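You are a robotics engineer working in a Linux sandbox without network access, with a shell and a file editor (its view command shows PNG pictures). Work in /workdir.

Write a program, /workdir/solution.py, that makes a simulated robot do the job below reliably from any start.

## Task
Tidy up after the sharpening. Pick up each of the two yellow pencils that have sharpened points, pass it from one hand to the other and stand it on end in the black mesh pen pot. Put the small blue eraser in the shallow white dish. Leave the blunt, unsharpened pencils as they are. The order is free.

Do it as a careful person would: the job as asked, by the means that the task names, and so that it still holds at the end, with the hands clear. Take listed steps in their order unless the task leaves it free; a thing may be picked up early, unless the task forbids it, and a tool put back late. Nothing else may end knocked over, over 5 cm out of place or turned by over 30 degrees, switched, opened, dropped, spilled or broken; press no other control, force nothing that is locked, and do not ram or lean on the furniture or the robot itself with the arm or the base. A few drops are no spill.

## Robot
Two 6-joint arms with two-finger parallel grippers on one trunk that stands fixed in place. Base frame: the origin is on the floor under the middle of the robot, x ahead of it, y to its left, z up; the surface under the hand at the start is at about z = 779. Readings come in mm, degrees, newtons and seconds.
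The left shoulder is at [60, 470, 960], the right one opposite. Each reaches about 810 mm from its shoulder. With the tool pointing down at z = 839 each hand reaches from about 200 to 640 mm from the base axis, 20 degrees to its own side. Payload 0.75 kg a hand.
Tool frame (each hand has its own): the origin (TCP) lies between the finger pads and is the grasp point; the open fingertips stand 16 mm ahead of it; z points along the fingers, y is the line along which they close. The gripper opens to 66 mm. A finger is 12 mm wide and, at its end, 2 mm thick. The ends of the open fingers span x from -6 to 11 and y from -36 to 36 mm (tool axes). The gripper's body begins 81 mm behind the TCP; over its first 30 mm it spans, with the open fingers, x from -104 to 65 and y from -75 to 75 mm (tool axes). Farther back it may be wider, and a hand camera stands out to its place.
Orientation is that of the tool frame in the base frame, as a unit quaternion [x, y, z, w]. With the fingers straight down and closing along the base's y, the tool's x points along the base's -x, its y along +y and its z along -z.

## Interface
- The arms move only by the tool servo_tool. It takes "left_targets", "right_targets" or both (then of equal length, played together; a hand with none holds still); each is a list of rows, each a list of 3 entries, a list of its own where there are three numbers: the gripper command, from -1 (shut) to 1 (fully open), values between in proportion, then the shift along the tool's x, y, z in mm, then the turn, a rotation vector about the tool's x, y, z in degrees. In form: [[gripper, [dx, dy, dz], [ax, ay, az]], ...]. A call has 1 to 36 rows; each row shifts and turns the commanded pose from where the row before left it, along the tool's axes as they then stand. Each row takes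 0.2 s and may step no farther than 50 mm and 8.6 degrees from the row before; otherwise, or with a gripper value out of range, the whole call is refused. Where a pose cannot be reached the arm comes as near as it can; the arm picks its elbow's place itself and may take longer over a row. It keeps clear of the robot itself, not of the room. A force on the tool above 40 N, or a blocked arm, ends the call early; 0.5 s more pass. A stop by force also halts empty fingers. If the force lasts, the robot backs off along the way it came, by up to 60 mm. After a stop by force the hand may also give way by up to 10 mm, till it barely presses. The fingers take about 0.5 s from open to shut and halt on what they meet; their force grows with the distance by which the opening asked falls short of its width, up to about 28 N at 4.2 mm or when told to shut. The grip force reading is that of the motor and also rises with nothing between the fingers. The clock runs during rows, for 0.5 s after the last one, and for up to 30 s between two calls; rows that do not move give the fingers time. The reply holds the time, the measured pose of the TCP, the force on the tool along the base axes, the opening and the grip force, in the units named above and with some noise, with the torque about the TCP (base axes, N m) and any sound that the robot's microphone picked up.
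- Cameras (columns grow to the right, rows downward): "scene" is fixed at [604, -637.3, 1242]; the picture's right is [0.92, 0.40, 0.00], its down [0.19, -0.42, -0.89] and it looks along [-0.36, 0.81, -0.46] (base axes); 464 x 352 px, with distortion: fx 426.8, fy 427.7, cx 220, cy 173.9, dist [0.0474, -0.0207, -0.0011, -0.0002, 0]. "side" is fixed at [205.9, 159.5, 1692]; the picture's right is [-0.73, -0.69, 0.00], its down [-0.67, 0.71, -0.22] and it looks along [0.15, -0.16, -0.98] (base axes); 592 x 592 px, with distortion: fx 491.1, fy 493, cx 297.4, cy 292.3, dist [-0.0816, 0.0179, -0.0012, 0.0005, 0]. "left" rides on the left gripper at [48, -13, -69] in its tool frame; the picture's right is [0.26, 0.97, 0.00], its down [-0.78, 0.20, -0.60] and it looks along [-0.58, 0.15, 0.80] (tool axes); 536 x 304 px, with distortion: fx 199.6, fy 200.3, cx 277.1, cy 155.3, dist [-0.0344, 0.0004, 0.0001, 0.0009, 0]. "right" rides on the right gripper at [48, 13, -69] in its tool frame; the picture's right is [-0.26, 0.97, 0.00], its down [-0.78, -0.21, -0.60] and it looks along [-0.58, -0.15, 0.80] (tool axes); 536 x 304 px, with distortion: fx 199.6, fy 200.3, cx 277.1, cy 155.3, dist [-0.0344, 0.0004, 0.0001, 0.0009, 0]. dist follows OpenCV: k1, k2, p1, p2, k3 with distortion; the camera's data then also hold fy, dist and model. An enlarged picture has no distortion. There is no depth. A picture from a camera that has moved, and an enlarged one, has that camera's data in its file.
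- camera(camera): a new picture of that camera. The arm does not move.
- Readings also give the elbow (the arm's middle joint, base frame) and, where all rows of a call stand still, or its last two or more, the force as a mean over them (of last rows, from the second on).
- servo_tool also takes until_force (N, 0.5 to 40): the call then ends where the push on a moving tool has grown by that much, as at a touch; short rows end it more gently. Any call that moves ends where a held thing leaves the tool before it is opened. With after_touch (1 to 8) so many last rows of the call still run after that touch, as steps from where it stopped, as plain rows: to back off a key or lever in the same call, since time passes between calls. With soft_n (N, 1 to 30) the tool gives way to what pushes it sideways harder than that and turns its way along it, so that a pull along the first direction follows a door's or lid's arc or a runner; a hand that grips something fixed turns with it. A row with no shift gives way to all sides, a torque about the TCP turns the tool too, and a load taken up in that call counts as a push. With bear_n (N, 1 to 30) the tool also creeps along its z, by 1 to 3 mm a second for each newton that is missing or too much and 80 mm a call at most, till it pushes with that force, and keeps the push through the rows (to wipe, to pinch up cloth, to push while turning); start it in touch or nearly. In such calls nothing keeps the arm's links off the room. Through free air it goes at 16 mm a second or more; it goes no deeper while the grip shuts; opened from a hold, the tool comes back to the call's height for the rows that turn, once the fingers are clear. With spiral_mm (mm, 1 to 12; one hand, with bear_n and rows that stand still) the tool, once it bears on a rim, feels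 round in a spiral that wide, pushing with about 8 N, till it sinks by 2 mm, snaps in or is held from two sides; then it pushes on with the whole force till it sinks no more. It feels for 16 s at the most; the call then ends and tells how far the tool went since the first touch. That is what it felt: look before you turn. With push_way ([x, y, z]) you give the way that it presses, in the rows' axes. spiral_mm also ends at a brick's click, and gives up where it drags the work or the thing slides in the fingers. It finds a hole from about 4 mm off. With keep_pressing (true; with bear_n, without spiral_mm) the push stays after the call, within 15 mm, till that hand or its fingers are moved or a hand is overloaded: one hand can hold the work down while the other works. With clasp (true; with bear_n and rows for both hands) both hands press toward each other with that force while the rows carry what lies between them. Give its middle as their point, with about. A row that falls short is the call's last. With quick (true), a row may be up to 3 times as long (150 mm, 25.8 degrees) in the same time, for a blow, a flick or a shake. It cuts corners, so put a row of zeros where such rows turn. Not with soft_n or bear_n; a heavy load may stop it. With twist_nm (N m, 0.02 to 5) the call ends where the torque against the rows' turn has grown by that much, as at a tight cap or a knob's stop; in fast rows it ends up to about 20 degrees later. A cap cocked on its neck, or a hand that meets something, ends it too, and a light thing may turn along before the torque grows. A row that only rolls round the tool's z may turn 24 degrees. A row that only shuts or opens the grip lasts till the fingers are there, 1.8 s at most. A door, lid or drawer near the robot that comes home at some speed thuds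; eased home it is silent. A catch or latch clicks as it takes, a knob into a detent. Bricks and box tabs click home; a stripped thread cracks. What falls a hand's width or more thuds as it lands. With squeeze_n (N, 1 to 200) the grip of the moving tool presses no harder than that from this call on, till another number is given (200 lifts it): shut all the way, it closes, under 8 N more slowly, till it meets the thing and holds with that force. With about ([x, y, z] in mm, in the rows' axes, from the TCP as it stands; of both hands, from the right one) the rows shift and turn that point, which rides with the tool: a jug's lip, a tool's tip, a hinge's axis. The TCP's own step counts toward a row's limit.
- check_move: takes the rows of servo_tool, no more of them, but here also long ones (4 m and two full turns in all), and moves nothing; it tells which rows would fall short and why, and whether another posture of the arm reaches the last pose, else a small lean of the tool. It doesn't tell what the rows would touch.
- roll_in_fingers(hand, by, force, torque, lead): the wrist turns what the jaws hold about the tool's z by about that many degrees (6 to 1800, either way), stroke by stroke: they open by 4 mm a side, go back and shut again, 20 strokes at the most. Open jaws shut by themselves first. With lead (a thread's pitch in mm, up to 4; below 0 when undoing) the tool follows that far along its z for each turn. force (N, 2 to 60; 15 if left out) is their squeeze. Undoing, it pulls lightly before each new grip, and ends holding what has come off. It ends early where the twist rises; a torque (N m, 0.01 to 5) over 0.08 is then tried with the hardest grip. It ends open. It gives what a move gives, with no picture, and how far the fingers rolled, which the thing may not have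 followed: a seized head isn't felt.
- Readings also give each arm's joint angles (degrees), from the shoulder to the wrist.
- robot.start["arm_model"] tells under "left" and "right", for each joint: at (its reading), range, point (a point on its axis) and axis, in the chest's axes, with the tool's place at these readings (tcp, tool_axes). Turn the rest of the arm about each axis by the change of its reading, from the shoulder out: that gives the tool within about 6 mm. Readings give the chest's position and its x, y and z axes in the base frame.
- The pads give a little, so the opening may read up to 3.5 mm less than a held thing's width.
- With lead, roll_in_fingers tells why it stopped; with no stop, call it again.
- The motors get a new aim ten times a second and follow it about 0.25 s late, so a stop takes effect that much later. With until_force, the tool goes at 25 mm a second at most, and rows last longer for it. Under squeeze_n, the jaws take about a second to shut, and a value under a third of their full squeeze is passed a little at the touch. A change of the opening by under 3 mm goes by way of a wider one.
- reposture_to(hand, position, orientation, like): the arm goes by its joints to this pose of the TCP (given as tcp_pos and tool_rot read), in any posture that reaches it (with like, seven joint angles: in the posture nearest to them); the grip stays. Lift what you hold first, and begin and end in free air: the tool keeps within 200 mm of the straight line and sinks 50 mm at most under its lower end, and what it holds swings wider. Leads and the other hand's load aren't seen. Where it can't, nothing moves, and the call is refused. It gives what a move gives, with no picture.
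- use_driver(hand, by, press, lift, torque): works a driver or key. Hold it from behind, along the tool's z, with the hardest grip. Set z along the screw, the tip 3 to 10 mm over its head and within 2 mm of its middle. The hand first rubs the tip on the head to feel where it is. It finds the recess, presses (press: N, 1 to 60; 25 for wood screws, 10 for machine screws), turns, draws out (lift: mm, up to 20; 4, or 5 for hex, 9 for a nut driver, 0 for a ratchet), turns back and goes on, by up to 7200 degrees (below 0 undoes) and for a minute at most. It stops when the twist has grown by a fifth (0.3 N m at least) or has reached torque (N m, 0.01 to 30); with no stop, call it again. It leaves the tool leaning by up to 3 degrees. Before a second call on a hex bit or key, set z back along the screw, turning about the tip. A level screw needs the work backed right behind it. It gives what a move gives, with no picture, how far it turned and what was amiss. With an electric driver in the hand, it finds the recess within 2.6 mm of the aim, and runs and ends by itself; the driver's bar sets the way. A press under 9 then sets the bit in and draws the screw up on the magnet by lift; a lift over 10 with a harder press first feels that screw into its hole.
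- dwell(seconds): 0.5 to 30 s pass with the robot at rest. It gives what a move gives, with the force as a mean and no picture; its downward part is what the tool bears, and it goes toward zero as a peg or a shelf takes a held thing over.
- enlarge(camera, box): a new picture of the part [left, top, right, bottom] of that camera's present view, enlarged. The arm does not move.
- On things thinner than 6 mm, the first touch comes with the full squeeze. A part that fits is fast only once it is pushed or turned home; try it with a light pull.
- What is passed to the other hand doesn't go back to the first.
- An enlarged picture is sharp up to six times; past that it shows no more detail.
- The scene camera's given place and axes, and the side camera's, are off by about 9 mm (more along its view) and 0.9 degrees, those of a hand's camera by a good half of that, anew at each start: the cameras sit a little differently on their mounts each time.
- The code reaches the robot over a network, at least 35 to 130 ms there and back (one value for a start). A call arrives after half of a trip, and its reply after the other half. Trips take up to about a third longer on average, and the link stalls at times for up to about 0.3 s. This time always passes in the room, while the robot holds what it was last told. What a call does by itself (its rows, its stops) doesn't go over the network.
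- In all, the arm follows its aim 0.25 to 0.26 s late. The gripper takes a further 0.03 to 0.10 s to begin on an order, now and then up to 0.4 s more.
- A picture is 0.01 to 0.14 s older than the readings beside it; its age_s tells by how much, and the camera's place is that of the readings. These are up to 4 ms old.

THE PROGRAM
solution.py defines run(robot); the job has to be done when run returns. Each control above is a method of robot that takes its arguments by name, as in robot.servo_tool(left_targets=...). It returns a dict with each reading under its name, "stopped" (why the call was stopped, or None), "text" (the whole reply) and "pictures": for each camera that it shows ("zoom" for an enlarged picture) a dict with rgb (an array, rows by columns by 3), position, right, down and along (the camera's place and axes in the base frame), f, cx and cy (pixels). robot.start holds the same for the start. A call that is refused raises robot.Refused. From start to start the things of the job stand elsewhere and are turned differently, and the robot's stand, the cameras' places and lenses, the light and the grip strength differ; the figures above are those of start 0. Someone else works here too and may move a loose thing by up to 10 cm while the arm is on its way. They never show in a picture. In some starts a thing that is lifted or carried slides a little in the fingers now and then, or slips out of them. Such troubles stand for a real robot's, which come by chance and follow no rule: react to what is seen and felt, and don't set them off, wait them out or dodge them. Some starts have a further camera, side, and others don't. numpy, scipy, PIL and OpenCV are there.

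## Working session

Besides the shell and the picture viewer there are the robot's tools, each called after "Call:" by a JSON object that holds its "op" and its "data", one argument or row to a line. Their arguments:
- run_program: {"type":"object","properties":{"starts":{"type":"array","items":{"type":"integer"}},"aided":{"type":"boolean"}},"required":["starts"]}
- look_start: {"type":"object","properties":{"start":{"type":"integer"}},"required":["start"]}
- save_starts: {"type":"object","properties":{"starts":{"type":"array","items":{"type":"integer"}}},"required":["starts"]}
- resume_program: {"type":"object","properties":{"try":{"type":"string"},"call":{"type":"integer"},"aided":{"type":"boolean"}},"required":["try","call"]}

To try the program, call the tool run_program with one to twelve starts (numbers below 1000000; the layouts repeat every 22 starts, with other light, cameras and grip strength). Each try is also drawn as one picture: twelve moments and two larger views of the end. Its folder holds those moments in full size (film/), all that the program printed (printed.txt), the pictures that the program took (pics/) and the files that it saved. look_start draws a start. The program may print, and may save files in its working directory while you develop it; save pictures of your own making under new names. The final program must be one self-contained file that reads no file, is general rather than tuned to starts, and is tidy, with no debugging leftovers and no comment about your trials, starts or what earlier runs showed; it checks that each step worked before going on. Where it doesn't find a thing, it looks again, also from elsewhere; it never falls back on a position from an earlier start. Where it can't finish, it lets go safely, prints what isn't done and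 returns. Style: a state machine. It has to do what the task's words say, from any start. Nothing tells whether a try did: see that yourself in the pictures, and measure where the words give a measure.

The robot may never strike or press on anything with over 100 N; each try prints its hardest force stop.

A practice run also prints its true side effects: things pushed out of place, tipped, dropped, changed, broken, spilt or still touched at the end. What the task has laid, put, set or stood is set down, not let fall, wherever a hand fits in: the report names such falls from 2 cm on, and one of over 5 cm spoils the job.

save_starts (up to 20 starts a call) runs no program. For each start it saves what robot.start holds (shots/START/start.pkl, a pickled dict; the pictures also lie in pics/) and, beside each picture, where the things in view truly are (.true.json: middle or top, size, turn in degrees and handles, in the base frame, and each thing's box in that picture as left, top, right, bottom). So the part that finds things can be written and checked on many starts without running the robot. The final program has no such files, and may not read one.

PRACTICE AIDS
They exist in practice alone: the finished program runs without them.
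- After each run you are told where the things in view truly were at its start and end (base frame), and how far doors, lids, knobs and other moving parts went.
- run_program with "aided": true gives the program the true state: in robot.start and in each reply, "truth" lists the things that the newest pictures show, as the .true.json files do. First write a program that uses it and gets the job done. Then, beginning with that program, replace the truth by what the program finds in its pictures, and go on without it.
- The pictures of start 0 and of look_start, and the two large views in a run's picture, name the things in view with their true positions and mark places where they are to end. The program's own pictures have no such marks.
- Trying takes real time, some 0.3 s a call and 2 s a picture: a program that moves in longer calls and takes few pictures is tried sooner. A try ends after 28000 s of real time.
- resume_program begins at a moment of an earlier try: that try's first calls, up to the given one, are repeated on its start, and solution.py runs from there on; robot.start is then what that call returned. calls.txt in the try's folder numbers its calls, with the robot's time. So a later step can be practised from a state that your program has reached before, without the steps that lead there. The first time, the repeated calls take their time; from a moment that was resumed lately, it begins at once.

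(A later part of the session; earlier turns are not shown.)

```bash
cd /workdir && ls && wc -l base.py vision.py task.py && cat runs/008_start1/notes.txt
```

```text
__pycache__
base.py
build.py
dev.py
exp.py
head.txt
hooks.txt
lagan.py
mont.py
o1.txt
o2.txt
ov.py
pics
runs
shots
show.py
solution.py
start0
sv.py
t1.py
t10.py
t2.py
t3.py
t4.py
t5.py
t6.py
t7.py
t8.py
t9.py
task.py
v
vision.py
  207 base.py
  336 vision.py
  591 task.py
 1134 total
[c0 v-1 0s] == SURVEY
[c2 v1 0s] leads [(np.float32(1.01), [388.0, 176.0]), (np.float32(0.69), [382.0, 104.0]), (np.float32(0.65), [544.0, -94.0]), (np.float32(0.65), [736.0, -40.0])]
[c4 v1 6s] calib left [ 5.04 -1.14 -6.3 ] 89.65
[c4 v2 6s] inspect dish [388. 176. 780.] Sighting(score=0.7816632390022278, pos=([373.8 , 190.19, 773.16]), yaw=(-9.6875)) True
[c6 v4 6s] leads [(np.float32(0.96), [631.0, 35.0]), (np.float32(0.91), [655.0, 71.0]), (np.float32(0.29), [409.0, 119.0]), (np.float32(0.28), [373.0, 239.0])]
[c8 v5 11s] inspect pot [631.  35. 764.] Sighting(score=np.float32(0.99855876), pos=([642.,  82., 764.]), yaw=0.0) True
[c10 v6 13s] inspect pot [642.  82. 764.] Sighting(score=np.float32(0.9963229), pos=([641.,  81., 764.]), yaw=0.0) True
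[c11 v6 16s] == CHOOSE
[c11 v6 16s] == PICK_PENCIL
[c13 v8 16s] leads [((0.51), [524.0, -42.0]), ((0.5), [510.0, -72.0]), ((0.48), [520.0, -118.0]), ((0.47), [512.0, -140.0])]
[c15 v8 22s] calib right [-3.25  5.04  0.6 ] 89.19
[c15 v9 22s] pencil 149.01 [0.27 0.09]
[c15 v9 22s] inspect sharpened pencil [524.   -42.   788.75] Sighting(score=0.6082900166511536, pos=([514.51, -27.36, 788.75]), yaw=0.0) True
[c15 v9 22s] grip pose (1.5739914978285336, ([469.51, -27.36, 788.75]), 0.0, 8)
[c17 v10 25s] refind [-28.99 121.07  -1.29]
[c19 v11 27s] refind [-28.99 122.04  -0.23]
[c29 v12 37s] refind [-30.04 113.11   0.99]
[c29 v12 37s] straddle [469.79 -29.08 793.59] [ 0.28  0.95 -0.32]
[c30 v12 39s] grasp right 5.7 [-42.49   0.    18.93] [-0.99 -0.    0.14]
[c31 v12 41s] == PASS_PENCIL
[c36 v14 54s] handover [[ 425.08  -54.37  965.65] [ 428.1   -57.79 1042.87] [ 425.35  -54.68  972.59] [ 428.16  -57.86 1044.37]] [ 0.04 -0.04  1.  ] [  9.87  12.2  100.59]
[c38 v15 56s] taking [-2.65  0.26 29.76] [-0.96 -0.   -0.28]
[c40 v16 58s] taking [-0.97  0.53 -0.68] [-0.96 -0.01 -0.28]
[c42 v16 60s] grasp left 4.2 [59.12  0.   16.66] [-0.96 -0.   -0.28]
[c44 v16 64s] == STAND_PENCIL
[c47 v17 74s] pot 0.92 [ 7. 19.  0.] 0.6 [ 0.45 11.07 96.02]
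[c49 v18 79s] pot 0.69 [13. 31.  0.] 0.56 [ 6.14 11.53 94.56]
[c49 v18 79s] ends [[  7.44  -3.72  51.58] [ 21.35 -18.53 173.32] [  7.21  -3.48  49.57] [ 21.39 -18.57 173.68]]
[c49 v18 79s] foot [13.97 -5.19 -0.64] [ 0.16 -0.04  0.99] 152.73
[c53 v19 84s] pot 0.57 [ 7. 25.  0.] 0.54 [ 2.41  0.07 95.12]
[c62 v19 95s] touched True [0.38 0.09 4.12]
[c66 v20 101s] == CHECK_POT
[c69 v21 107s] pot 0.69 [ 7. 25.  0.] 0.47 [ 2.2  -6.62 95.89]
[c71 v22 112s] pot 0.88 [13. 13.  0.] 0.57 [-1.05  2.04 94.71]
[c71 v22 112s] == CHOOSE
[c71 v22 112s] == PICK_PENCIL
[c73 v24 112s] leads [((0.48), [522.0, -118.0]), ((0.47), [512.0, -140.0]), ((0.3), [742.0, -192.0]), ((0.27), [770.0, -262.0])]
[c75 v25 119s] pencil 149.97 [0.25 0.08]
[c75 v25 119s] inspect sharpened pencil [ 522.   -118.    788.75] Sighting(score=0.6248230934143066, pos=([ 514.02, -102.23,  788.75]), yaw=5.726044991761826) True
[c75 v25 119s] grip pose (1.1954030079407678, ([ 469.24, -106.72,  788.75]), 5.726044991761826, 8)
[c77 v26 122s] refind [-29.99 120.09  -0.93]
[c79 v27 124s] refind [-30.   123.03  -0.23]
[c90 v28 136s] refind [-30.03 119.96   0.96]
[c90 v28 136s] straddle [ 471.03 -107.08  791.04] [ 1.73  0.17 -0.47]
[c91 v28 137s] grasp right 7.0 [-41.77  -0.    18.25] [-0.99 -0.    0.15]
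[c92 v28 139s] == PASS_PENCIL
[c97 v30 152s] handover [[ 424.18  -57.28  981.82] [ 426.65  -59.84 1051.18] [ 424.05  -57.16  978.36] [ 426.72  -59.91 1052.99]] [ 0.04 -0.04  1.  ] [  8.87   6.05 100.81]
[c100 v31 155s] taking [ 0.01  0.45 29.58] [-0.96 -0.02 -0.27]
[c102 v32 156s] taking [-1.74 -0.23 -1.15] [-0.96  0.   -0.28]
[c104 v32 159s] grasp left 3.4 [58.6   0.   16.27] [-0.96 -0.   -0.28]
[c106 v32 162s] == STAND_PENCIL
[c107 v32 166s] PRINT STAND_PENCIL: the pencil is not in the left hand
[c107 v32 166s] == RECOVER
[c109 v32 178s] == CHOOSE
[c109 v32 178s] == PICK_PENCIL
[c111 v34 178s] leads [((0.3), [742.0, -192.0]), ((0.27), [770.0, -262.0]), ((0.25), [738.0, -226.0]), ((0.08), [350.0, -232.0])]
[c113 v35 185s] inspect sharpened pencil [ 742.   -192.    788.75] None False
[c115 v36 188s] inspect sharpened pencil [ 770.   -262.    788.75] None False
[c117 v37 191s] inspect sharpened pencil [ 738.   -226.    788.75] None False
[c120 v39 196s] leads [((0.31), [742.0, -192.0]), ((0.27), [770.0, -262.0]), ((0.26), [758.0, -226.0]), ((0.08), [350.0, -232.0])]
[c126 v42 210s] inspect sharpened pencil [ 368.   -132.    788.75] None False
[c130 v44 219s] inspect sharpened pencil [ 342.   -196.    788.75] None False
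[c132 v45 222s] inspect sharpened pencil [ 364.   -240.    788.75] None False
[c138 v48 234s] PRINT PICK_PENCIL: no sharpened pencil was found
[c138 v48 234s] == RECOVER
[c140 v48 239s] == CHOOSE
[c140 v48 239s] == PICK_ERASER
[c142 v50 239s] leads [(0.78, [508.0, -259.0]), (0.67, [494.0, -268.0])]
[c144 v51 242s] inspect blue eraser [ 508.23 -258.93  789.5 ] Sighting(score=1.008273959159851, pos=([ 498.55, -242.64,  789.5 ]), yaw=108.43497848510742) True
[c144 v51 242s] grip pose (2.7012268956908656, ([ 498.55, -242.64,  789.5 ]), 108.43497848510742, 3)
[c161 v54 263s] straddle [ 494.05 -242.11  790.39] [ 0.68 -0.84  0.02]
[c162 v54 264s] grasp right 15.6 [ 2.47 -0.   11.78] [-1.   -0.    0.06]
[c163 v54 266s] == RELAY_ERASER
[c163 v54 266s] grip pose (2.0, ([451.52, -27.99, 793.59]), -51.818463259147755, 17)
[c163 v54 266s] grip pose (6.657406114259902, ([451.52, -27.99, 793.59]), 128.18153674085224, 17)
[c179 v55 294s] inspect blue eraser [451.52 -27.99 793.59] Sighting(score=0.8249222487211227, pos=([453.12, -28.03, 793.59]), yaw=126.86980819702148) True
[c179 v55 294s] grip pose (4.0474368198703665, ([453.12, -28.03, 793.59]), 306.8698081970215, 17)
[c197 v58 313s] straddle [454.39 -28.76 790.44] [-1.03 -0.77  0.33]
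[c198 v58 314s] grasp left 16.0 [-0.5  -0.   12.03] [-0.96  0.    0.3 ]
[c199 v58 316s] == PLACE_ERASER
[c201 v59 320s] inspect dish [373.8  190.19 773.16] Sighting(score=0.808266818523407, pos=([373.62, 191.43, 776.12]), yaw=(-9.0625)) True
[c201 v59 320s] grip pose ((-24.027563662268207), ([394.62, 201.93, 764.62]), (-9.0625), 9)
[c204 v60 324s] dish 0.61 [ 1.   -0.75  0.  ] -0.62
[c207 v61 327s] dish 0.54 [ 2.33 -0.59 -0.75] -2.5
[c216 v61 340s] == CHECK_DISH
[c218 v62 342s] inspect dish [373.62 191.43 776.12] Sighting(score=0.8379895091056824, pos=([376.32, 192.31, 775.15]), yaw=(171.5625)) True
[c219 v63 342s] eraser in dish [-26.35 -12.21  -9.  ] 0.82
[c219 v63 342s] == CHOOSE
[c219 v63 342s] == FINISH
```

```bash
cd /workdir && cat task.py
```

```text
from enum import Enum, auto
from base import *
from vision import *

# Levels and the part of the bench that is searched, in the base frame.
TABLE, BOARD = 760.0, 785.0
AREA_MIDDLE, AREA_HALF = np.array([450.0, -30.0]), np.array([220.0, 330.0])
SWEEP = {"right": [(470, -130), (480, -290), (330, -200), (610, -170), (350, 20), (520, 50)],
         "left": [(340, 130), (480, 130), (600, 110), (450, 0), (300, -10), (470, 250)]}

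# Places in the tool's axes.
CAMERA, PAD = np.array([48.0, 0.0, -69.0]), np.array([1.0, 0.0, 12.0])

PENCILS_WANTED = 2
LOW_GRIP, HIGH_GRIP = 45.0, 62.0    # from the pencil's middle to the giving and to the taking hand
TAKING_TILT, LEAN = 74.0, 13.0      # the pencil is set down leaning away from the hand, so that it settles that way
FOOT_PLACES = [(-9.0, 7.0), (-13.0, -8.0)]    # in the pot: away from the hand, and to its left
PENCIL_GAPS, ERASER_GAPS = (2.5, 10.0), (4.5, 33.0)

Held = namedtuple("Held", "name gaps middle way")


def box_points(*spans):
    axes = [np.linspace(low, high, int((high - low) / 25) + 2) for low, high in spans]
    return np.stack(np.meshgrid(*axes), -1).reshape(-1, 3)


BODY = np.vstack([box_points((-35, 35), (-75, 75), (-180, -81)), box_points((-104, 65), (-30, 30), (-130, -81)),
                  box_points((35, 65), (-30, 30), (-81, -60)), box_points((-8, 8), (-45, 45), (-80, -15)),
                  box_points((-5, 5), (-22, 22), (-15, TIP))])


class Hand(Arm):
    """An arm with its camera and what it holds."""

    def __init__(self, robot, side):
        super().__init__(robot, side)
        self.mount = View(robot.start["pictures"][side])
        self.mount.pos, self.mount.rot = self.rot.T @ (self.mount.pos - self.pos), self.rot.T @ self.mount.rot
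        self.brightest = self.mount.rgb.mean(-1) * self.is_open()
        self.shift, self.calibrated = np.zeros(3), False
        self.held = None

    def is_open(self):
        return self.gap > FULL_GAP - 1.5

    def look(self):
        """A picture, with the camera's place corrected by where it sees its own fingertips."""
        view = View(self.robot.camera(camera=self.side)["pictures"][self.side])
        if self.is_open() and not self.calibrated:
            self.brightest = np.maximum(self.brightest, view.rgb.mean(-1))
            shift, contrast = fit_fingertips(self.mount, self.brightest)
            if contrast > 45:
                self.shift, self.calibrated = shift, True
            note('calib', self.side, shift, contrast) #dev
        self.rot = view.rot @ self.mount.rot.T
        self.pos = view.pos - self.rot @ self.mount.pos
        view.pos += view.rot @ self.shift
        hide_fingers(view, self.pos, self.rot, self.gap)
        keep(view) #dev
        return view

    def holds(self):
        return self.held is not None and self.held.gaps[0] < self.gap < self.held.gaps[1]

    def check_hold(self):
        if self.held and not self.holds():
            name, self.held = self.held.name, None
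            raise Trouble(f"the {name} is not in the {self.side} hand")

    def grasp(self, name, gaps, middle, way):
        self.open_to(0.0)
        flat = np.array([1.0, 0.0, 1.0])
        self.held = Held(name, gaps, self.rot.T @ (middle - self.pos) * flat, unit(self.rot.T @ way * flat))
        note('grasp', self.side, self.gap, self.held.middle, self.held.way) #dev
        self.check_hold()

    def release(self, gap):
        self.check_hold()
        self.held = None
        self.open_to(gap)

    def shift_by(self, step, **options):
        self.move(self.chain.pose(self.aim)[0] + step, **options)

    def outline(self):
        """Points all over the hand and a pencil in it, in the tool's axes."""
        if self.held and self.held.name == "pencil":
            return np.vstack([BODY, self.held.middle + np.linspace(-0.5, 0.5, 20)[:, None] * PENCIL_LENGTH * self.held.way])
        return BODY


class State(Enum):
    SURVEY = auto()
    CHOOSE = auto()
    PICK_PENCIL = auto()
    PASS_PENCIL = auto()
    STAND_PENCIL = auto()
    CHECK_POT = auto()
    PICK_ERASER = auto()
    RELAY_ERASER = auto()
    PLACE_ERASER = auto()
    CHECK_DISH = auto()
    RECOVER = auto()
    FINISH = auto()
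    END = auto()


class Job:
    """The right hand picks things up and the left hand puts them away. Each state is a method that names the next."""

    def __init__(self, robot):
        self.robot = robot
        self.left, self.right = Hand(robot, "left"), Hand(robot, "right")
        self.pot = self.dish = self.eraser = None
        self.standing = []       # foot and direction of the pencils in the pot, from the middle of its floor
        self.bare = []           # places where a pencil has been taken away
        self.eraser_done = False
        self.task, self.tries = None, {"pencil": 3, "eraser": 2}

    def run(self):
        state = State.SURVEY
        while state is not State.END:
            note('==', state.name) #dev
            try:
                state = getattr(self, state.name.lower())()
            except (Trouble, self.robot.Refused) as trouble:
                print(f"{state.name}: {trouble}")
                state = State.END if state is State.FINISH else State.CHOOSE if state is State.RECOVER else State.RECOVER

    # Moving without touching anything

    def room(self, hand, pos, rot):
        """How far a pose keeps the hand from the pot and the pencils in it."""
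        if self.pot is None:
            return np.inf
        points = pos - self.pot + hand.outline() @ rot.T
        rooms = [np.maximum(np.hypot(points[:, 0], points[:, 1]) - POT_RADIUS, points[:, 2] - POT_RIM + POT_FLOOR).min()]
        for foot, way in self.standing:
            along = np.clip((points - foot) @ way, 0, PENCIL_LENGTH)
            rooms.append(np.linalg.norm(points - foot - along[:, None] * way, axis=1).min() - 12)
        return min(rooms)

    def travel(self, hand, pos, rot, **options):
        """Go to a pose, by way of a greater height where the pot is in the way."""
        here, now = hand.chain.pose(hand.aim)
        routes = []
        for lift in (0, 40, 80, 120, 160):
            top = min(here[2], pos[2]) + lift
            stops = [(np.r_[p[:2], max(p[2], top)], r) for p, r in ((here, now), (pos, rot))]
            ends = [hand.chain.solve(*stop, 3.0) for stop in stops]
            if ends[0] is not None and ends[1] is not None:
                room = min(self.room(hand, *hand.chain.pose(q)) for q in np.linspace(*ends, 14))
                routes.append((min(room, 22.0) - lift / 50, stops))
        for stop in max(routes, key=lambda route: route[0])[1] if routes else []:
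            if min(np.linalg.norm(stop[0] - here), np.linalg.norm(stop[0] - pos)) > 1:
                hand.move(*stop)
        hand.move(pos, rot, **options)
        hand.check_hold()

    def rise(self, hand, height):
        """Straight up, drawing the hand in as far as its reach demands."""
        pos, rot = hand.chain.pose(hand.aim)
        inwards = level(heading(hand.chain.shoulder - pos))
        for back in range(0, 200, 15):
            goal = np.r_[pos[:2], height] + back * inwards
            if pos[2] < height and hand.reaches(goal, rot):
                hand.move(goal, rot, straight=True)
                break
        hand.check_hold()

    def withdraw(self, hand):
        self.rise(hand, BOARD + 110)
        pos = np.array([270.0, np.sign(hand.chain.shoulder[1]) * 240, 1050.0])
        self.travel(hand, pos, hand.facing(pos, 25))

    def look_at(self, hand, target, yaws, distance, angle, tilts=(4, 14, 24, 34, 44)):
        """A picture with the target at a distance, and at an angle from the fingers' direction. None if no pose serves."""
        sight = CAMERA + turn([0, -angle, 0]) @ [0, 0, distance]
        for yaw in yaws:
            for tilt in tilts:
                rot = attitude(yaw, tilt)
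                pos = target - rot @ sight
                if hand.reaches(pos, rot) and self.room(hand, pos, rot) > 15:
                    self.travel(hand, pos, rot)
                    return hand.look()
        return None

    # Finding things

    def fixed_views(self):
        names = [name for name in self.robot.start["pictures"] if name not in ("left", "right")]
        return [View(self.robot.camera(camera=name)["pictures"][name]) for name in names]

    def leads(self, hand, finder, z, known):
        """Likely places: the last known one, then what the fixed cameras show, then what a sweep of the hand shows."""
        if known is not None:
            yield known
        for again in (False, True):
            if again:
                self.withdraw(hand)
            found = [seen for view in self.fixed_views() for seen in finder(view, np.r_[AREA_MIDDLE, z], AREA_HALF)]
            note('leads', [(round(f.score, 2), f.pos[:2].round().tolist()) for f in sorted(found, key=lambda seen: -seen.score)[:4]]) #dev
            yield from sorted(found, key=lambda seen: -seen.score)[:3]
        for x, y in SWEEP[hand.side]:
            spot = np.array([x, y, z])
            view = self.look_at(hand, spot, [heading(spot - hand.chain.shoulder)], 340, 15)
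            if view:
                yield from sorted(finder(view, spot, (150, 150)), key=lambda seen: -seen.score)[:2]

    def locate(self, name, hand, finder, z, inspect, known=None):
        """Follow the leads until a close look bears one out."""
        tried = []
        for lead in self.leads(hand, finder, z, known):
            if all(np.linalg.norm(lead.pos[:2] - other) > 25 for other in tried):
                tried.append(lead.pos[:2])
                for _ in range(3):
                    aim, (lead, sure) = lead.pos, inspect(hand, lead)
                    note('inspect', name, aim, lead, sure) #dev
                    if lead is None:
                        break
                    if np.linalg.norm((lead.pos - aim)[:2]) < 28:
                        if sure and hand.calibrated:
                            return lead
                        if not sure:
                            break
                        self.calibrate(hand)
        raise Trouble(f"no {name} was found")

    def calibrate(self, hand):
        """Look about until both open fingertips have been seen against something light."""
        for x, y in SWEEP[hand.side]:
            spot = np.array([x, y, BOARD])
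            if not hand.calibrated:
                self.look_at(hand, spot, [heading(spot - hand.chain.shoulder)], 260, 26)
        hand.calibrated = True

    def inspect_pot(self, hand, lead):
        view = self.look_at(hand, lead.pos, [heading(lead.pos - hand.chain.shoulder)], 370, 13, (20, 30, 40, 50))
        found = find_pots(view, lead.pos, (120, 120)) if view else []
        seen = max(found, key=lambda seen: seen.score, default=None)
        return seen, seen and seen.score > 0.45 and fit_rim(view, seen.pos).score > 0.25

    def inspect_dish(self, hand, lead):
        place = np.r_[lead.pos[:2], TABLE + DISH_RIM]
        view = self.look_at(hand, place, [heading(place - hand.chain.shoulder)], 280, 13)
        fits = [fit_dish(view, seen, 15, 20) for seen in (find_dishes(view, place, (110, 110))[:2] if view else [])]
        seen = max(fits, key=lambda seen: seen.score, default=None)
        if seen is None or seen.score < 0.3:
            return None, False
        self.dish_places = free_places(view, seen)
        return seen, seen.score > 0.45

    def inspect_eraser(self, hand, lead):
        facing = heading(lead.pos - hand.chain.shoulder)
        view = self.look_at(hand, lead.pos, [facing], 230, 14)
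        seen = max(find_erasers(view, lead.pos, (130, 130)) if view else [], key=lambda seen: seen.score, default=None)
        return seen, seen and seen.score > 0.4

    def lying_pencils(self, view, middle, half):
        """Pencils that the right hand may reach and that are not in the pot; the good ones near the pot score best."""
        return [seen._replace(score=min(seen.score, 0.6) - np.linalg.norm(seen.pos - self.pot) / 2000)
                for seen in find_pencils(view, middle, half)
                if np.linalg.norm((seen.pos - self.right.chain.shoulder)[:2]) < 740
                and line_distance(np.r_[self.pot[:2], seen.pos[2]], seen.pos, level(seen.yaw), 160) > 25]

    def inspect_pencil(self, hand, lead):
        """A pencil counts as sharpened when its paint ends in a cone of bare wood."""
        facing = heading(lead.pos - hand.chain.shoulder)
        view = self.look_at(hand, lead.pos, [facing + wrap(lead.yaw - facing, 180), facing], 250, 27)
        found = [seen for seen in (self.lying_pencils(view, lead.pos, (110, 110)) if view else []) if seen.score > 0.25]
        seen = min(found, key=lambda seen: np.linalg.norm(seen.pos - lead.pos), default=None)
        trace = seen and trace_pencil(view, seen.pos, level(seen.yaw), 12, 6)
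        if not trace:
            return None, False
        a, b = (view.on_level(end, lead.pos[2]) for end in trace.ends)
        length = np.linalg.norm(b - a)
        note('pencil', length, np.array(trace.beyond)) #dev
        return Sighting(trace.strength, (a + b) / 2, heading(b - a)), max(trace.beyond) > 0.125 and abs(length / PAINT_LENGTH - 1) < 0.25

    # Picking up and setting down

    def grip_pose(self, hand, choices, tilts):
        """Of the grips (cost, place, yaw), the cheapest that the hand reaches with room to spare: place, yaw, tilt."""
        options = []
        for cost, place, yaw in choices:
            for rank, tilt in enumerate(tilts):
                rot = attitude(yaw, tilt)
                pos = place - rot @ PAD
                if hand.reaches(pos + 55 * UP, rot, 14.0) and hand.reaches(pos - 25 * UP, rot, 14.0):
                    twist = abs(wrap(yaw - heading(place - hand.chain.shoulder)))
                    options.append((cost + 2 * rank + twist / 30 + max(0.0, 25 - self.room(hand, pos, rot)), place, yaw, tilt))
        if not options:
            raise Trouble(f"the {hand.side} hand cannot get there")
        note('grip pose', min(options, key=lambda option: option[0])) #dev
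        return min(options, key=lambda option: option[0])[1:]

    def straddle(self, hand, place, yaw, tilt, gap, refind):
        """Bring the open fingers down on either side of a lying thing, looking on the way. Gives its place and yaw."""
        def go(height):
            rot = attitude(yaw, tilt)
            self.travel(hand, place - rot @ PAD + height * UP, rot, within=2.5)

        hand.grip = 2 * gap / FULL_GAP - 1
        for height in (50, 20):
            go(height)
            place, yaw = refind(hand.look(), place, yaw)
        go(max(20, BOARD + 22 - place[2]) if place[2] > TABLE + 10 else 20)
        for _ in range(3):
            if not hand.touch_down(60):
                raise Trouble("the fingers met no surface")
            view = hand.look()
            pad = hand.pos + hand.rot @ PAD
            place, yaw = refind(view, np.r_[place[:2], pad[2]], yaw)
            along, across, _ = (place - pad) @ attitude(yaw)
            note('straddle', pad, np.array([along, across, wrap(yaw - heading(-hand.rot[:, 0]))])) #dev
            if abs(across) < 4 and abs(along) < 5:
                return place, yaw
            hand.shift_by(14 * UP)
            go(12)
        raise Trouble("the fingers did not come down round the thing")

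    def refind_eraser(self, view, place, yaw):
        found = [seen for seen in find_erasers(view, place, (45, 45)) if seen.score > 0.3]
        seen = min(found, key=lambda seen: np.linalg.norm(seen.pos - place), default=None)
        if seen is None or np.linalg.norm(seen.pos - place) > 35:
            raise Trouble("the eraser is not where it was")
        return seen.pos, yaw + wrap(seen.yaw - yaw, 90)

    def take_eraser(self, hand):
        seen = self.eraser
        choices = [(12 * (k % 2), seen.pos, seen.yaw + 90 * k) for k in range(4)]
        place, yaw, tilt = self.grip_pose(hand, choices, (3, 10, 17, 24, 30, 36))
        wide = abs(wrap(yaw - seen.yaw, 180)) > 45
        place, yaw = self.straddle(hand, place, yaw, tilt, 56 if wide else 44, self.refind_eraser)
        hand.grasp("eraser", ERASER_GAPS, place, level(yaw))
        self.rise(hand, place[2] + 50)

    def set_down(self, hand, depth):
        if not hand.touch_down(depth):
            raise Trouble("there is nothing to set it on")
        hand.release(hand.gap + 9)
        self.rise(hand, hand.pos[2] + 55)
        hand.grip = 1.0

    # Watching the pot with the right hand's camera

    def watch_pot(self, side):
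        """A picture of the pot from one of two sides, with the middles of its floor and rim as seen in it."""
        rim = self.pot + (POT_RIM - POT_FLOOR) * UP
        yaws = heading(rim - self.left.chain.shoulder) + np.array([[70, 76], [114, 106, 98]][side])
        view = self.look_at(self.right, rim, yaws, 345, 23, (32, 40, 48))
        if view is None:
            raise Trouble("the right hand cannot watch the pot")
        return (view, *self.see_pot(view))

    def see_pot(self, view):
        seen = max(find_pots(view, self.pot, (130, 130)), key=lambda seen: seen.score, default=None)
        if seen is None or seen.score < 0.35:
            self.pot_lost = True
            raise Trouble("the pot is not in sight")
        if np.linalg.norm(seen.pos - self.pot) > 70:
            self.pot = seen.pos
            raise Trouble("the pot has been moved")
        floor = fit_floor(view, seen.pos).pos
        rim = fit_rim(view, seen.pos)
        note('pot', seen.score, seen.pos - self.pot, rim.score, rim.pos - self.pot) #dev
        if rim.score < 0.25:
            raise Trouble("the pot's rim is not clear")
        self.last_rim = rim.pos
        return floor, rim.pos

    def measure_held_pencil(self, sides):
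        """The foot and direction of the pencil in the left hand, from the middle of the pot's rim."""
        left, sights = self.left, []
        for side in sides:
            view, floor, rim = self.watch_pot(side)
            trace = trace_pencil(view, left.pos + left.rot @ left.held.middle, left.rot @ left.held.way, 60, 16)
            if trace is None or np.linalg.norm(trace.ends[1] - trace.ends[0]) < 70:
                raise Trouble("the pencil is not seen over the pot")
            mark(view, trace.ends, floor, rim) #dev
            sights.append(anchored([view.pos, *trace.ends], view.pos, floor, rim))
        ends = cross_sights(sights)
        way = unit(ends[0, 1] - ends[0, 0])
        note('ends', ends.reshape(-1, 3)) #dev
        return max(ends[:, 0], key=lambda end: end[2]) - way * (PENCIL_LENGTH - PAINT_LENGTH) / 2, way

    # The states

    def survey(self):
        self.pot_lost = False
        self.dish = self.locate("dish", self.left, find_dishes, TABLE + DISH_RIM, self.inspect_dish)
        self.pot = self.locate("pot", self.left, find_pots, TABLE + POT_FLOOR, self.inspect_pot).pos
        self.withdraw(self.left)
        return State.CHOOSE

    def choose(self):
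        wanted = {"pencil": len(self.standing) < PENCILS_WANTED, "eraser": not self.eraser_done}
        self.task = next((task for task in wanted if wanted[task] and self.tries[task] > 0), None)
        if self.task is None:
            return State.FINISH
        self.tries[self.task] -= 1
        if self.task == "pencil":
            return State.STAND_PENCIL if self.left.holds() else State.PASS_PENCIL if self.right.holds() else State.PICK_PENCIL
        return State.PLACE_ERASER if self.left.holds() else State.RELAY_ERASER if self.right.holds() else State.PICK_ERASER

    def pick_pencil(self):
        hand = self.right
        hand.grip = 1.0
        seen = self.locate("sharpened pencil", hand, self.lying_pencils, BOARD + PENCIL_WIDTH / 2, self.inspect_pencil)

        def refind(view, place, yaw):
            trace = trace_pencil(view, place + 20 * level(yaw), level(yaw), 25, 10)
            a, b = [view.on_level(end, place[2]) for end in trace.ends] if trace else (place, place)
            if not (a - place) @ level(yaw) < 5 < 35 < (b - place) @ level(yaw) < 190:
                raise Trouble("the pencil is not where it was")
            way = unit(b - a)
            note('refind', np.array([(a - place) @ way, (b - place) @ way, (a - place) @ level(yaw + 90)])) #dev
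            return a + max((place - a) @ way, 15.0) * way, heading(way)

        choices = [(0, seen.pos - LOW_GRIP * level(yaw), yaw) for yaw in (seen.yaw, seen.yaw + 180)]
        place, yaw = self.straddle(hand, *self.grip_pose(hand, choices, (8, 15, 22, 29, 36)), 34, refind)
        hand.grasp("pencil", PENCIL_GAPS, place + LOW_GRIP * level(yaw), level(yaw))
        self.bare += [place + along * level(yaw) for along in (-18, 0, 25, 50)]
        self.rise(hand, place[2] + 90)
        return State.PASS_PENCIL

    def pass_pencil(self):
        left, right = self.left, self.right
        slant = max(right.held.way[2], 0.0)
        place = np.array([425.0, min(-55.0, self.pot[1] - 140), BOARD + 165 + 190 * slant])
        self.travel(right, *right.aligned(place, UP, right.held.middle, right.held.way))
        way = right.rot @ right.held.way
        grip = right.pos + right.rot @ right.held.middle + HIGH_GRIP * way

        def trace_top(slack, swing):
            view = left.look()
            trace = trace_pencil(view, grip - 25 * way, way, slack, swing)
            if trace is None or np.linalg.norm(trace.ends[1] - trace.ends[0]) < 20:
                raise Trouble("the left hand does not see the pencil")
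            mark(view, trace.ends) #dev
            return np.array([view.pos, *trace.ends])

        left.grip, sights = 1.0, []
        for aside in (0.0, 32.0):
            rot = left.facing(grip, TAKING_TILT)
            pos = grip + rot @ [10.0, aside, -75.0]
            self.travel(left, pos, left.facing(pos, TAKING_TILT))
            sights.append(trace_top(42, 15))
            way = unit(sights[-1][2] - sights[-1][1])
            grip = sights[-1][2] - (PAINT_LENGTH / 2 - HIGH_GRIP) * way
        ends = cross_sights(sights)
        way = unit(ends[0, 1] - ends[0, 0])
        grip = max(ends[:, 1], key=lambda end: end[2]) - (PAINT_LENGTH / 2 - HIGH_GRIP) * way
        note('handover', ends.reshape(-1, 3), way, grip - right.pos) #dev
        if way[2] < 0.85 or np.hypot(*(grip - right.pos)[:2]) > 75 or not 60 < (grip - right.pos)[2] < 170:
            raise Trouble("the pencil does not stand as expected in the right hand")
        own_way = attitude(0, TAKING_TILT).T @ UP
        for back in (30.0, 0.0, 0.0, 0.0):
            left.move(*left.aligned(grip, way, np.array([0.0, 0.0, back]), own_way), within=2.5)
            _, a, b = trace_top(22, 8)
            way = unit(b - a)
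            grip = a + (grip - a) @ way * way
            note('taking', left.rot.T @ (grip - left.pos), left.rot.T @ way) #dev
            if not back and abs((grip - left.pos) @ left.rot[:, 1]) < 2.5:
                break
        right.open_to(0.0)
        right.check_hold()
        left.grasp("pencil", PENCIL_GAPS, grip - HIGH_GRIP * way, way)
        right.held = None
        right.open_to(FULL_GAP)
        right.shift_by(-80 * right.rot[:, 2])
        return State.STAND_PENCIL

    def stand_pencil(self):
        left, right = self.left, self.right
        if self.pot_lost:
            self.pot = self.locate("pot", right, find_pots, TABLE + POT_FLOOR, self.inspect_pot).pos
            self.pot_lost = False
            self.withdraw(right)
        depth, clear = POT_RIM - POT_FLOOR, 32.0
        axes = turn([0, 0, heading(self.pot - left.chain.shoulder)])
        place, lean = axes @ np.r_[FOOT_PLACES[len(self.standing) % 2], 0], axes @ turn([0, LEAN, 0]) @ UP

        def pose(height):
            return left.aligned(self.pot + place + height * UP, lean, left.held.middle - PENCIL_LENGTH / 2 * left.held.way, left.held.way)

        for attempt in range(4):
            self.travel(left, *pose(depth + clear), within=2.5)
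            foot, way = self.measure_held_pencil((1, 0) if attempt % 2 else (0, 1))
            middle, own_way = left.held.middle, left.held.way
            grip = left.pos + left.rot @ (middle - middle @ own_way * own_way)
            end = grip - way * (grip[2] - self.pot[2] - depth - foot[2]) / way[2]
            note('foot', (foot - place - clear * UP) @ axes, way @ axes, np.linalg.norm(grip - end)) #dev
            if way @ lean < 0.7 or not 105 < np.linalg.norm(grip - end) < 210:
                raise Trouble("the pencil does not hang as expected in the left hand")
            left.held = left.held._replace(middle=left.rot.T @ (end + PENCIL_LENGTH / 2 * way - left.pos), way=left.rot.T @ way)
            self.pot = np.r_[(end - foot)[:2], self.pot[2]]
            if np.linalg.norm((foot - place)[:2]) < 22 and abs(foot[2] - clear) < 22 and way @ lean > np.cos(np.radians(8)):
                break
        else:
            raise Trouble("the pencil could not be brought over the pot")
        rim = self.last_rim
        for height in (depth + 20, depth / 2 + 10, 20):
            left.move(*pose(height), speed=100, within=3.0)
            left.check_hold()
        if np.linalg.norm(self.see_pot(right.look())[1] - rim) > 25:
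            raise Trouble("the pot has shifted")
        touched = left.touch_down(38, 2.5)
        note('touched', touched, left.pos - pose(0)[0]) #dev
        right.look() #dev
        left.release(36)
        self.standing.append((place, axes @ turn([0, 2 * LEAN, 0]) @ UP))
        left.shift_by(-60 * left.rot[:, 2])
        self.rise(left, self.pot[2] + 270)
        return State.CHECK_POT

    def check_pot(self):
        self.withdraw(self.left)
        for side in (1, 0):
            self.watch_pot(side)
        return State.CHOOSE

    def pick_eraser(self):
        self.right.grip = 1.0
        self.eraser = self.locate("blue eraser", self.right, find_erasers, BOARD + ERASER_SIZE[2] / 2, self.inspect_eraser, self.eraser)
        self.take_eraser(self.right)
        return State.RELAY_ERASER

    def relay_eraser(self):
        """The dish is beyond the right hand's reach, so the eraser changes hands where a pencil lay."""
        left, right = self.left, self.right
        choices = [(0, place, heading(place - left.chain.shoulder) + swing) for place in self.bare for swing in (0, -20, 20)]
        place, yaw, _ = self.grip_pose(left, choices, (10, 17, 24, 30, 36))
        _, yaw, tilt = self.grip_pose(right, [(0, place, yaw), (0, place, yaw + 180)], (3, 10, 17, 24))
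        rot = attitude(yaw, tilt)
        for height in (55, 18):
            self.travel(right, place - rot @ PAD + height * UP, rot, within=2.5)
        self.set_down(right, 60)
        self.withdraw(right)
        left.grip = 1.0
        self.eraser = self.locate("blue eraser", left, find_erasers, place[2], self.inspect_eraser, Sighting(1.0, place, yaw))
        self.take_eraser(left)
        return State.PLACE_ERASER

    def place_eraser(self):
        hand = self.left
        dish = self.dish = self.locate("dish", hand, find_dishes, TABLE + DISH_RIM, self.inspect_dish, self.dish)
        sunk = (DISH_RIM - DISH_FLOOR - ERASER_SIZE[2] / 2) * UP
        choices = [(-3 * room, dish.pos + turn([0, 0, dish.yaw]) @ local - sunk, dish.yaw + swing + flip)
                   for room, local, swing in self.dish_places for flip in (0, 180)]
        place, yaw, tilt = self.grip_pose(hand, choices, (9, 15, 21, 27))
        local, swing = (place - dish.pos) @ turn([0, 0, dish.yaw]), yaw - dish.yaw
        for height in (95, 42, 16):
            rot = attitude(dish.yaw + swing, tilt)
            self.travel(hand, dish.pos + turn([0, 0, dish.yaw]) @ local - rot @ PAD + height * UP, rot, within=2.0)
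            if height > 20:
                seen = fit_dish(hand.look(), dish, 22, 10)
                note('dish', seen.score, seen.pos - dish.pos, seen.yaw - dish.yaw) #dev
                if seen.score < 0.22:
                    raise Trouble("the dish is not where it was")
                dish = seen
        self.set_down(hand, 36)
        return State.CHECK_DISH

    def check_dish(self):
        self.dish = self.locate("dish", self.left, find_dishes, TABLE + DISH_RIM, self.inspect_dish, self.dish)
        view = self.left.look()
        for seen in find_erasers(view, self.dish.pos - 9 * UP, (70, 70)):
            local = (seen.pos - self.dish.pos) @ turn([0, 0, self.dish.yaw])
            note('eraser in dish', local, seen.score) #dev
            self.eraser_done |= bool(seen.score > 0.3 and np.all(np.abs(local[:2]) < DISH_SIZE / 2 - 8))
        if not self.eraser_done:
            raise Trouble("the eraser is not in the dish")
        return State.CHOOSE

    def recover(self):
        for hand in (self.left, self.right):
            if not hand.holds():
                hand.held, hand.grip = None, 1.0
                self.withdraw(hand)
        return State.CHOOSE

    def finish(self):
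        for hand in (self.left, self.right):
            self.withdraw(hand)
        return State.END


def run(robot):
    Job(robot).run()
```

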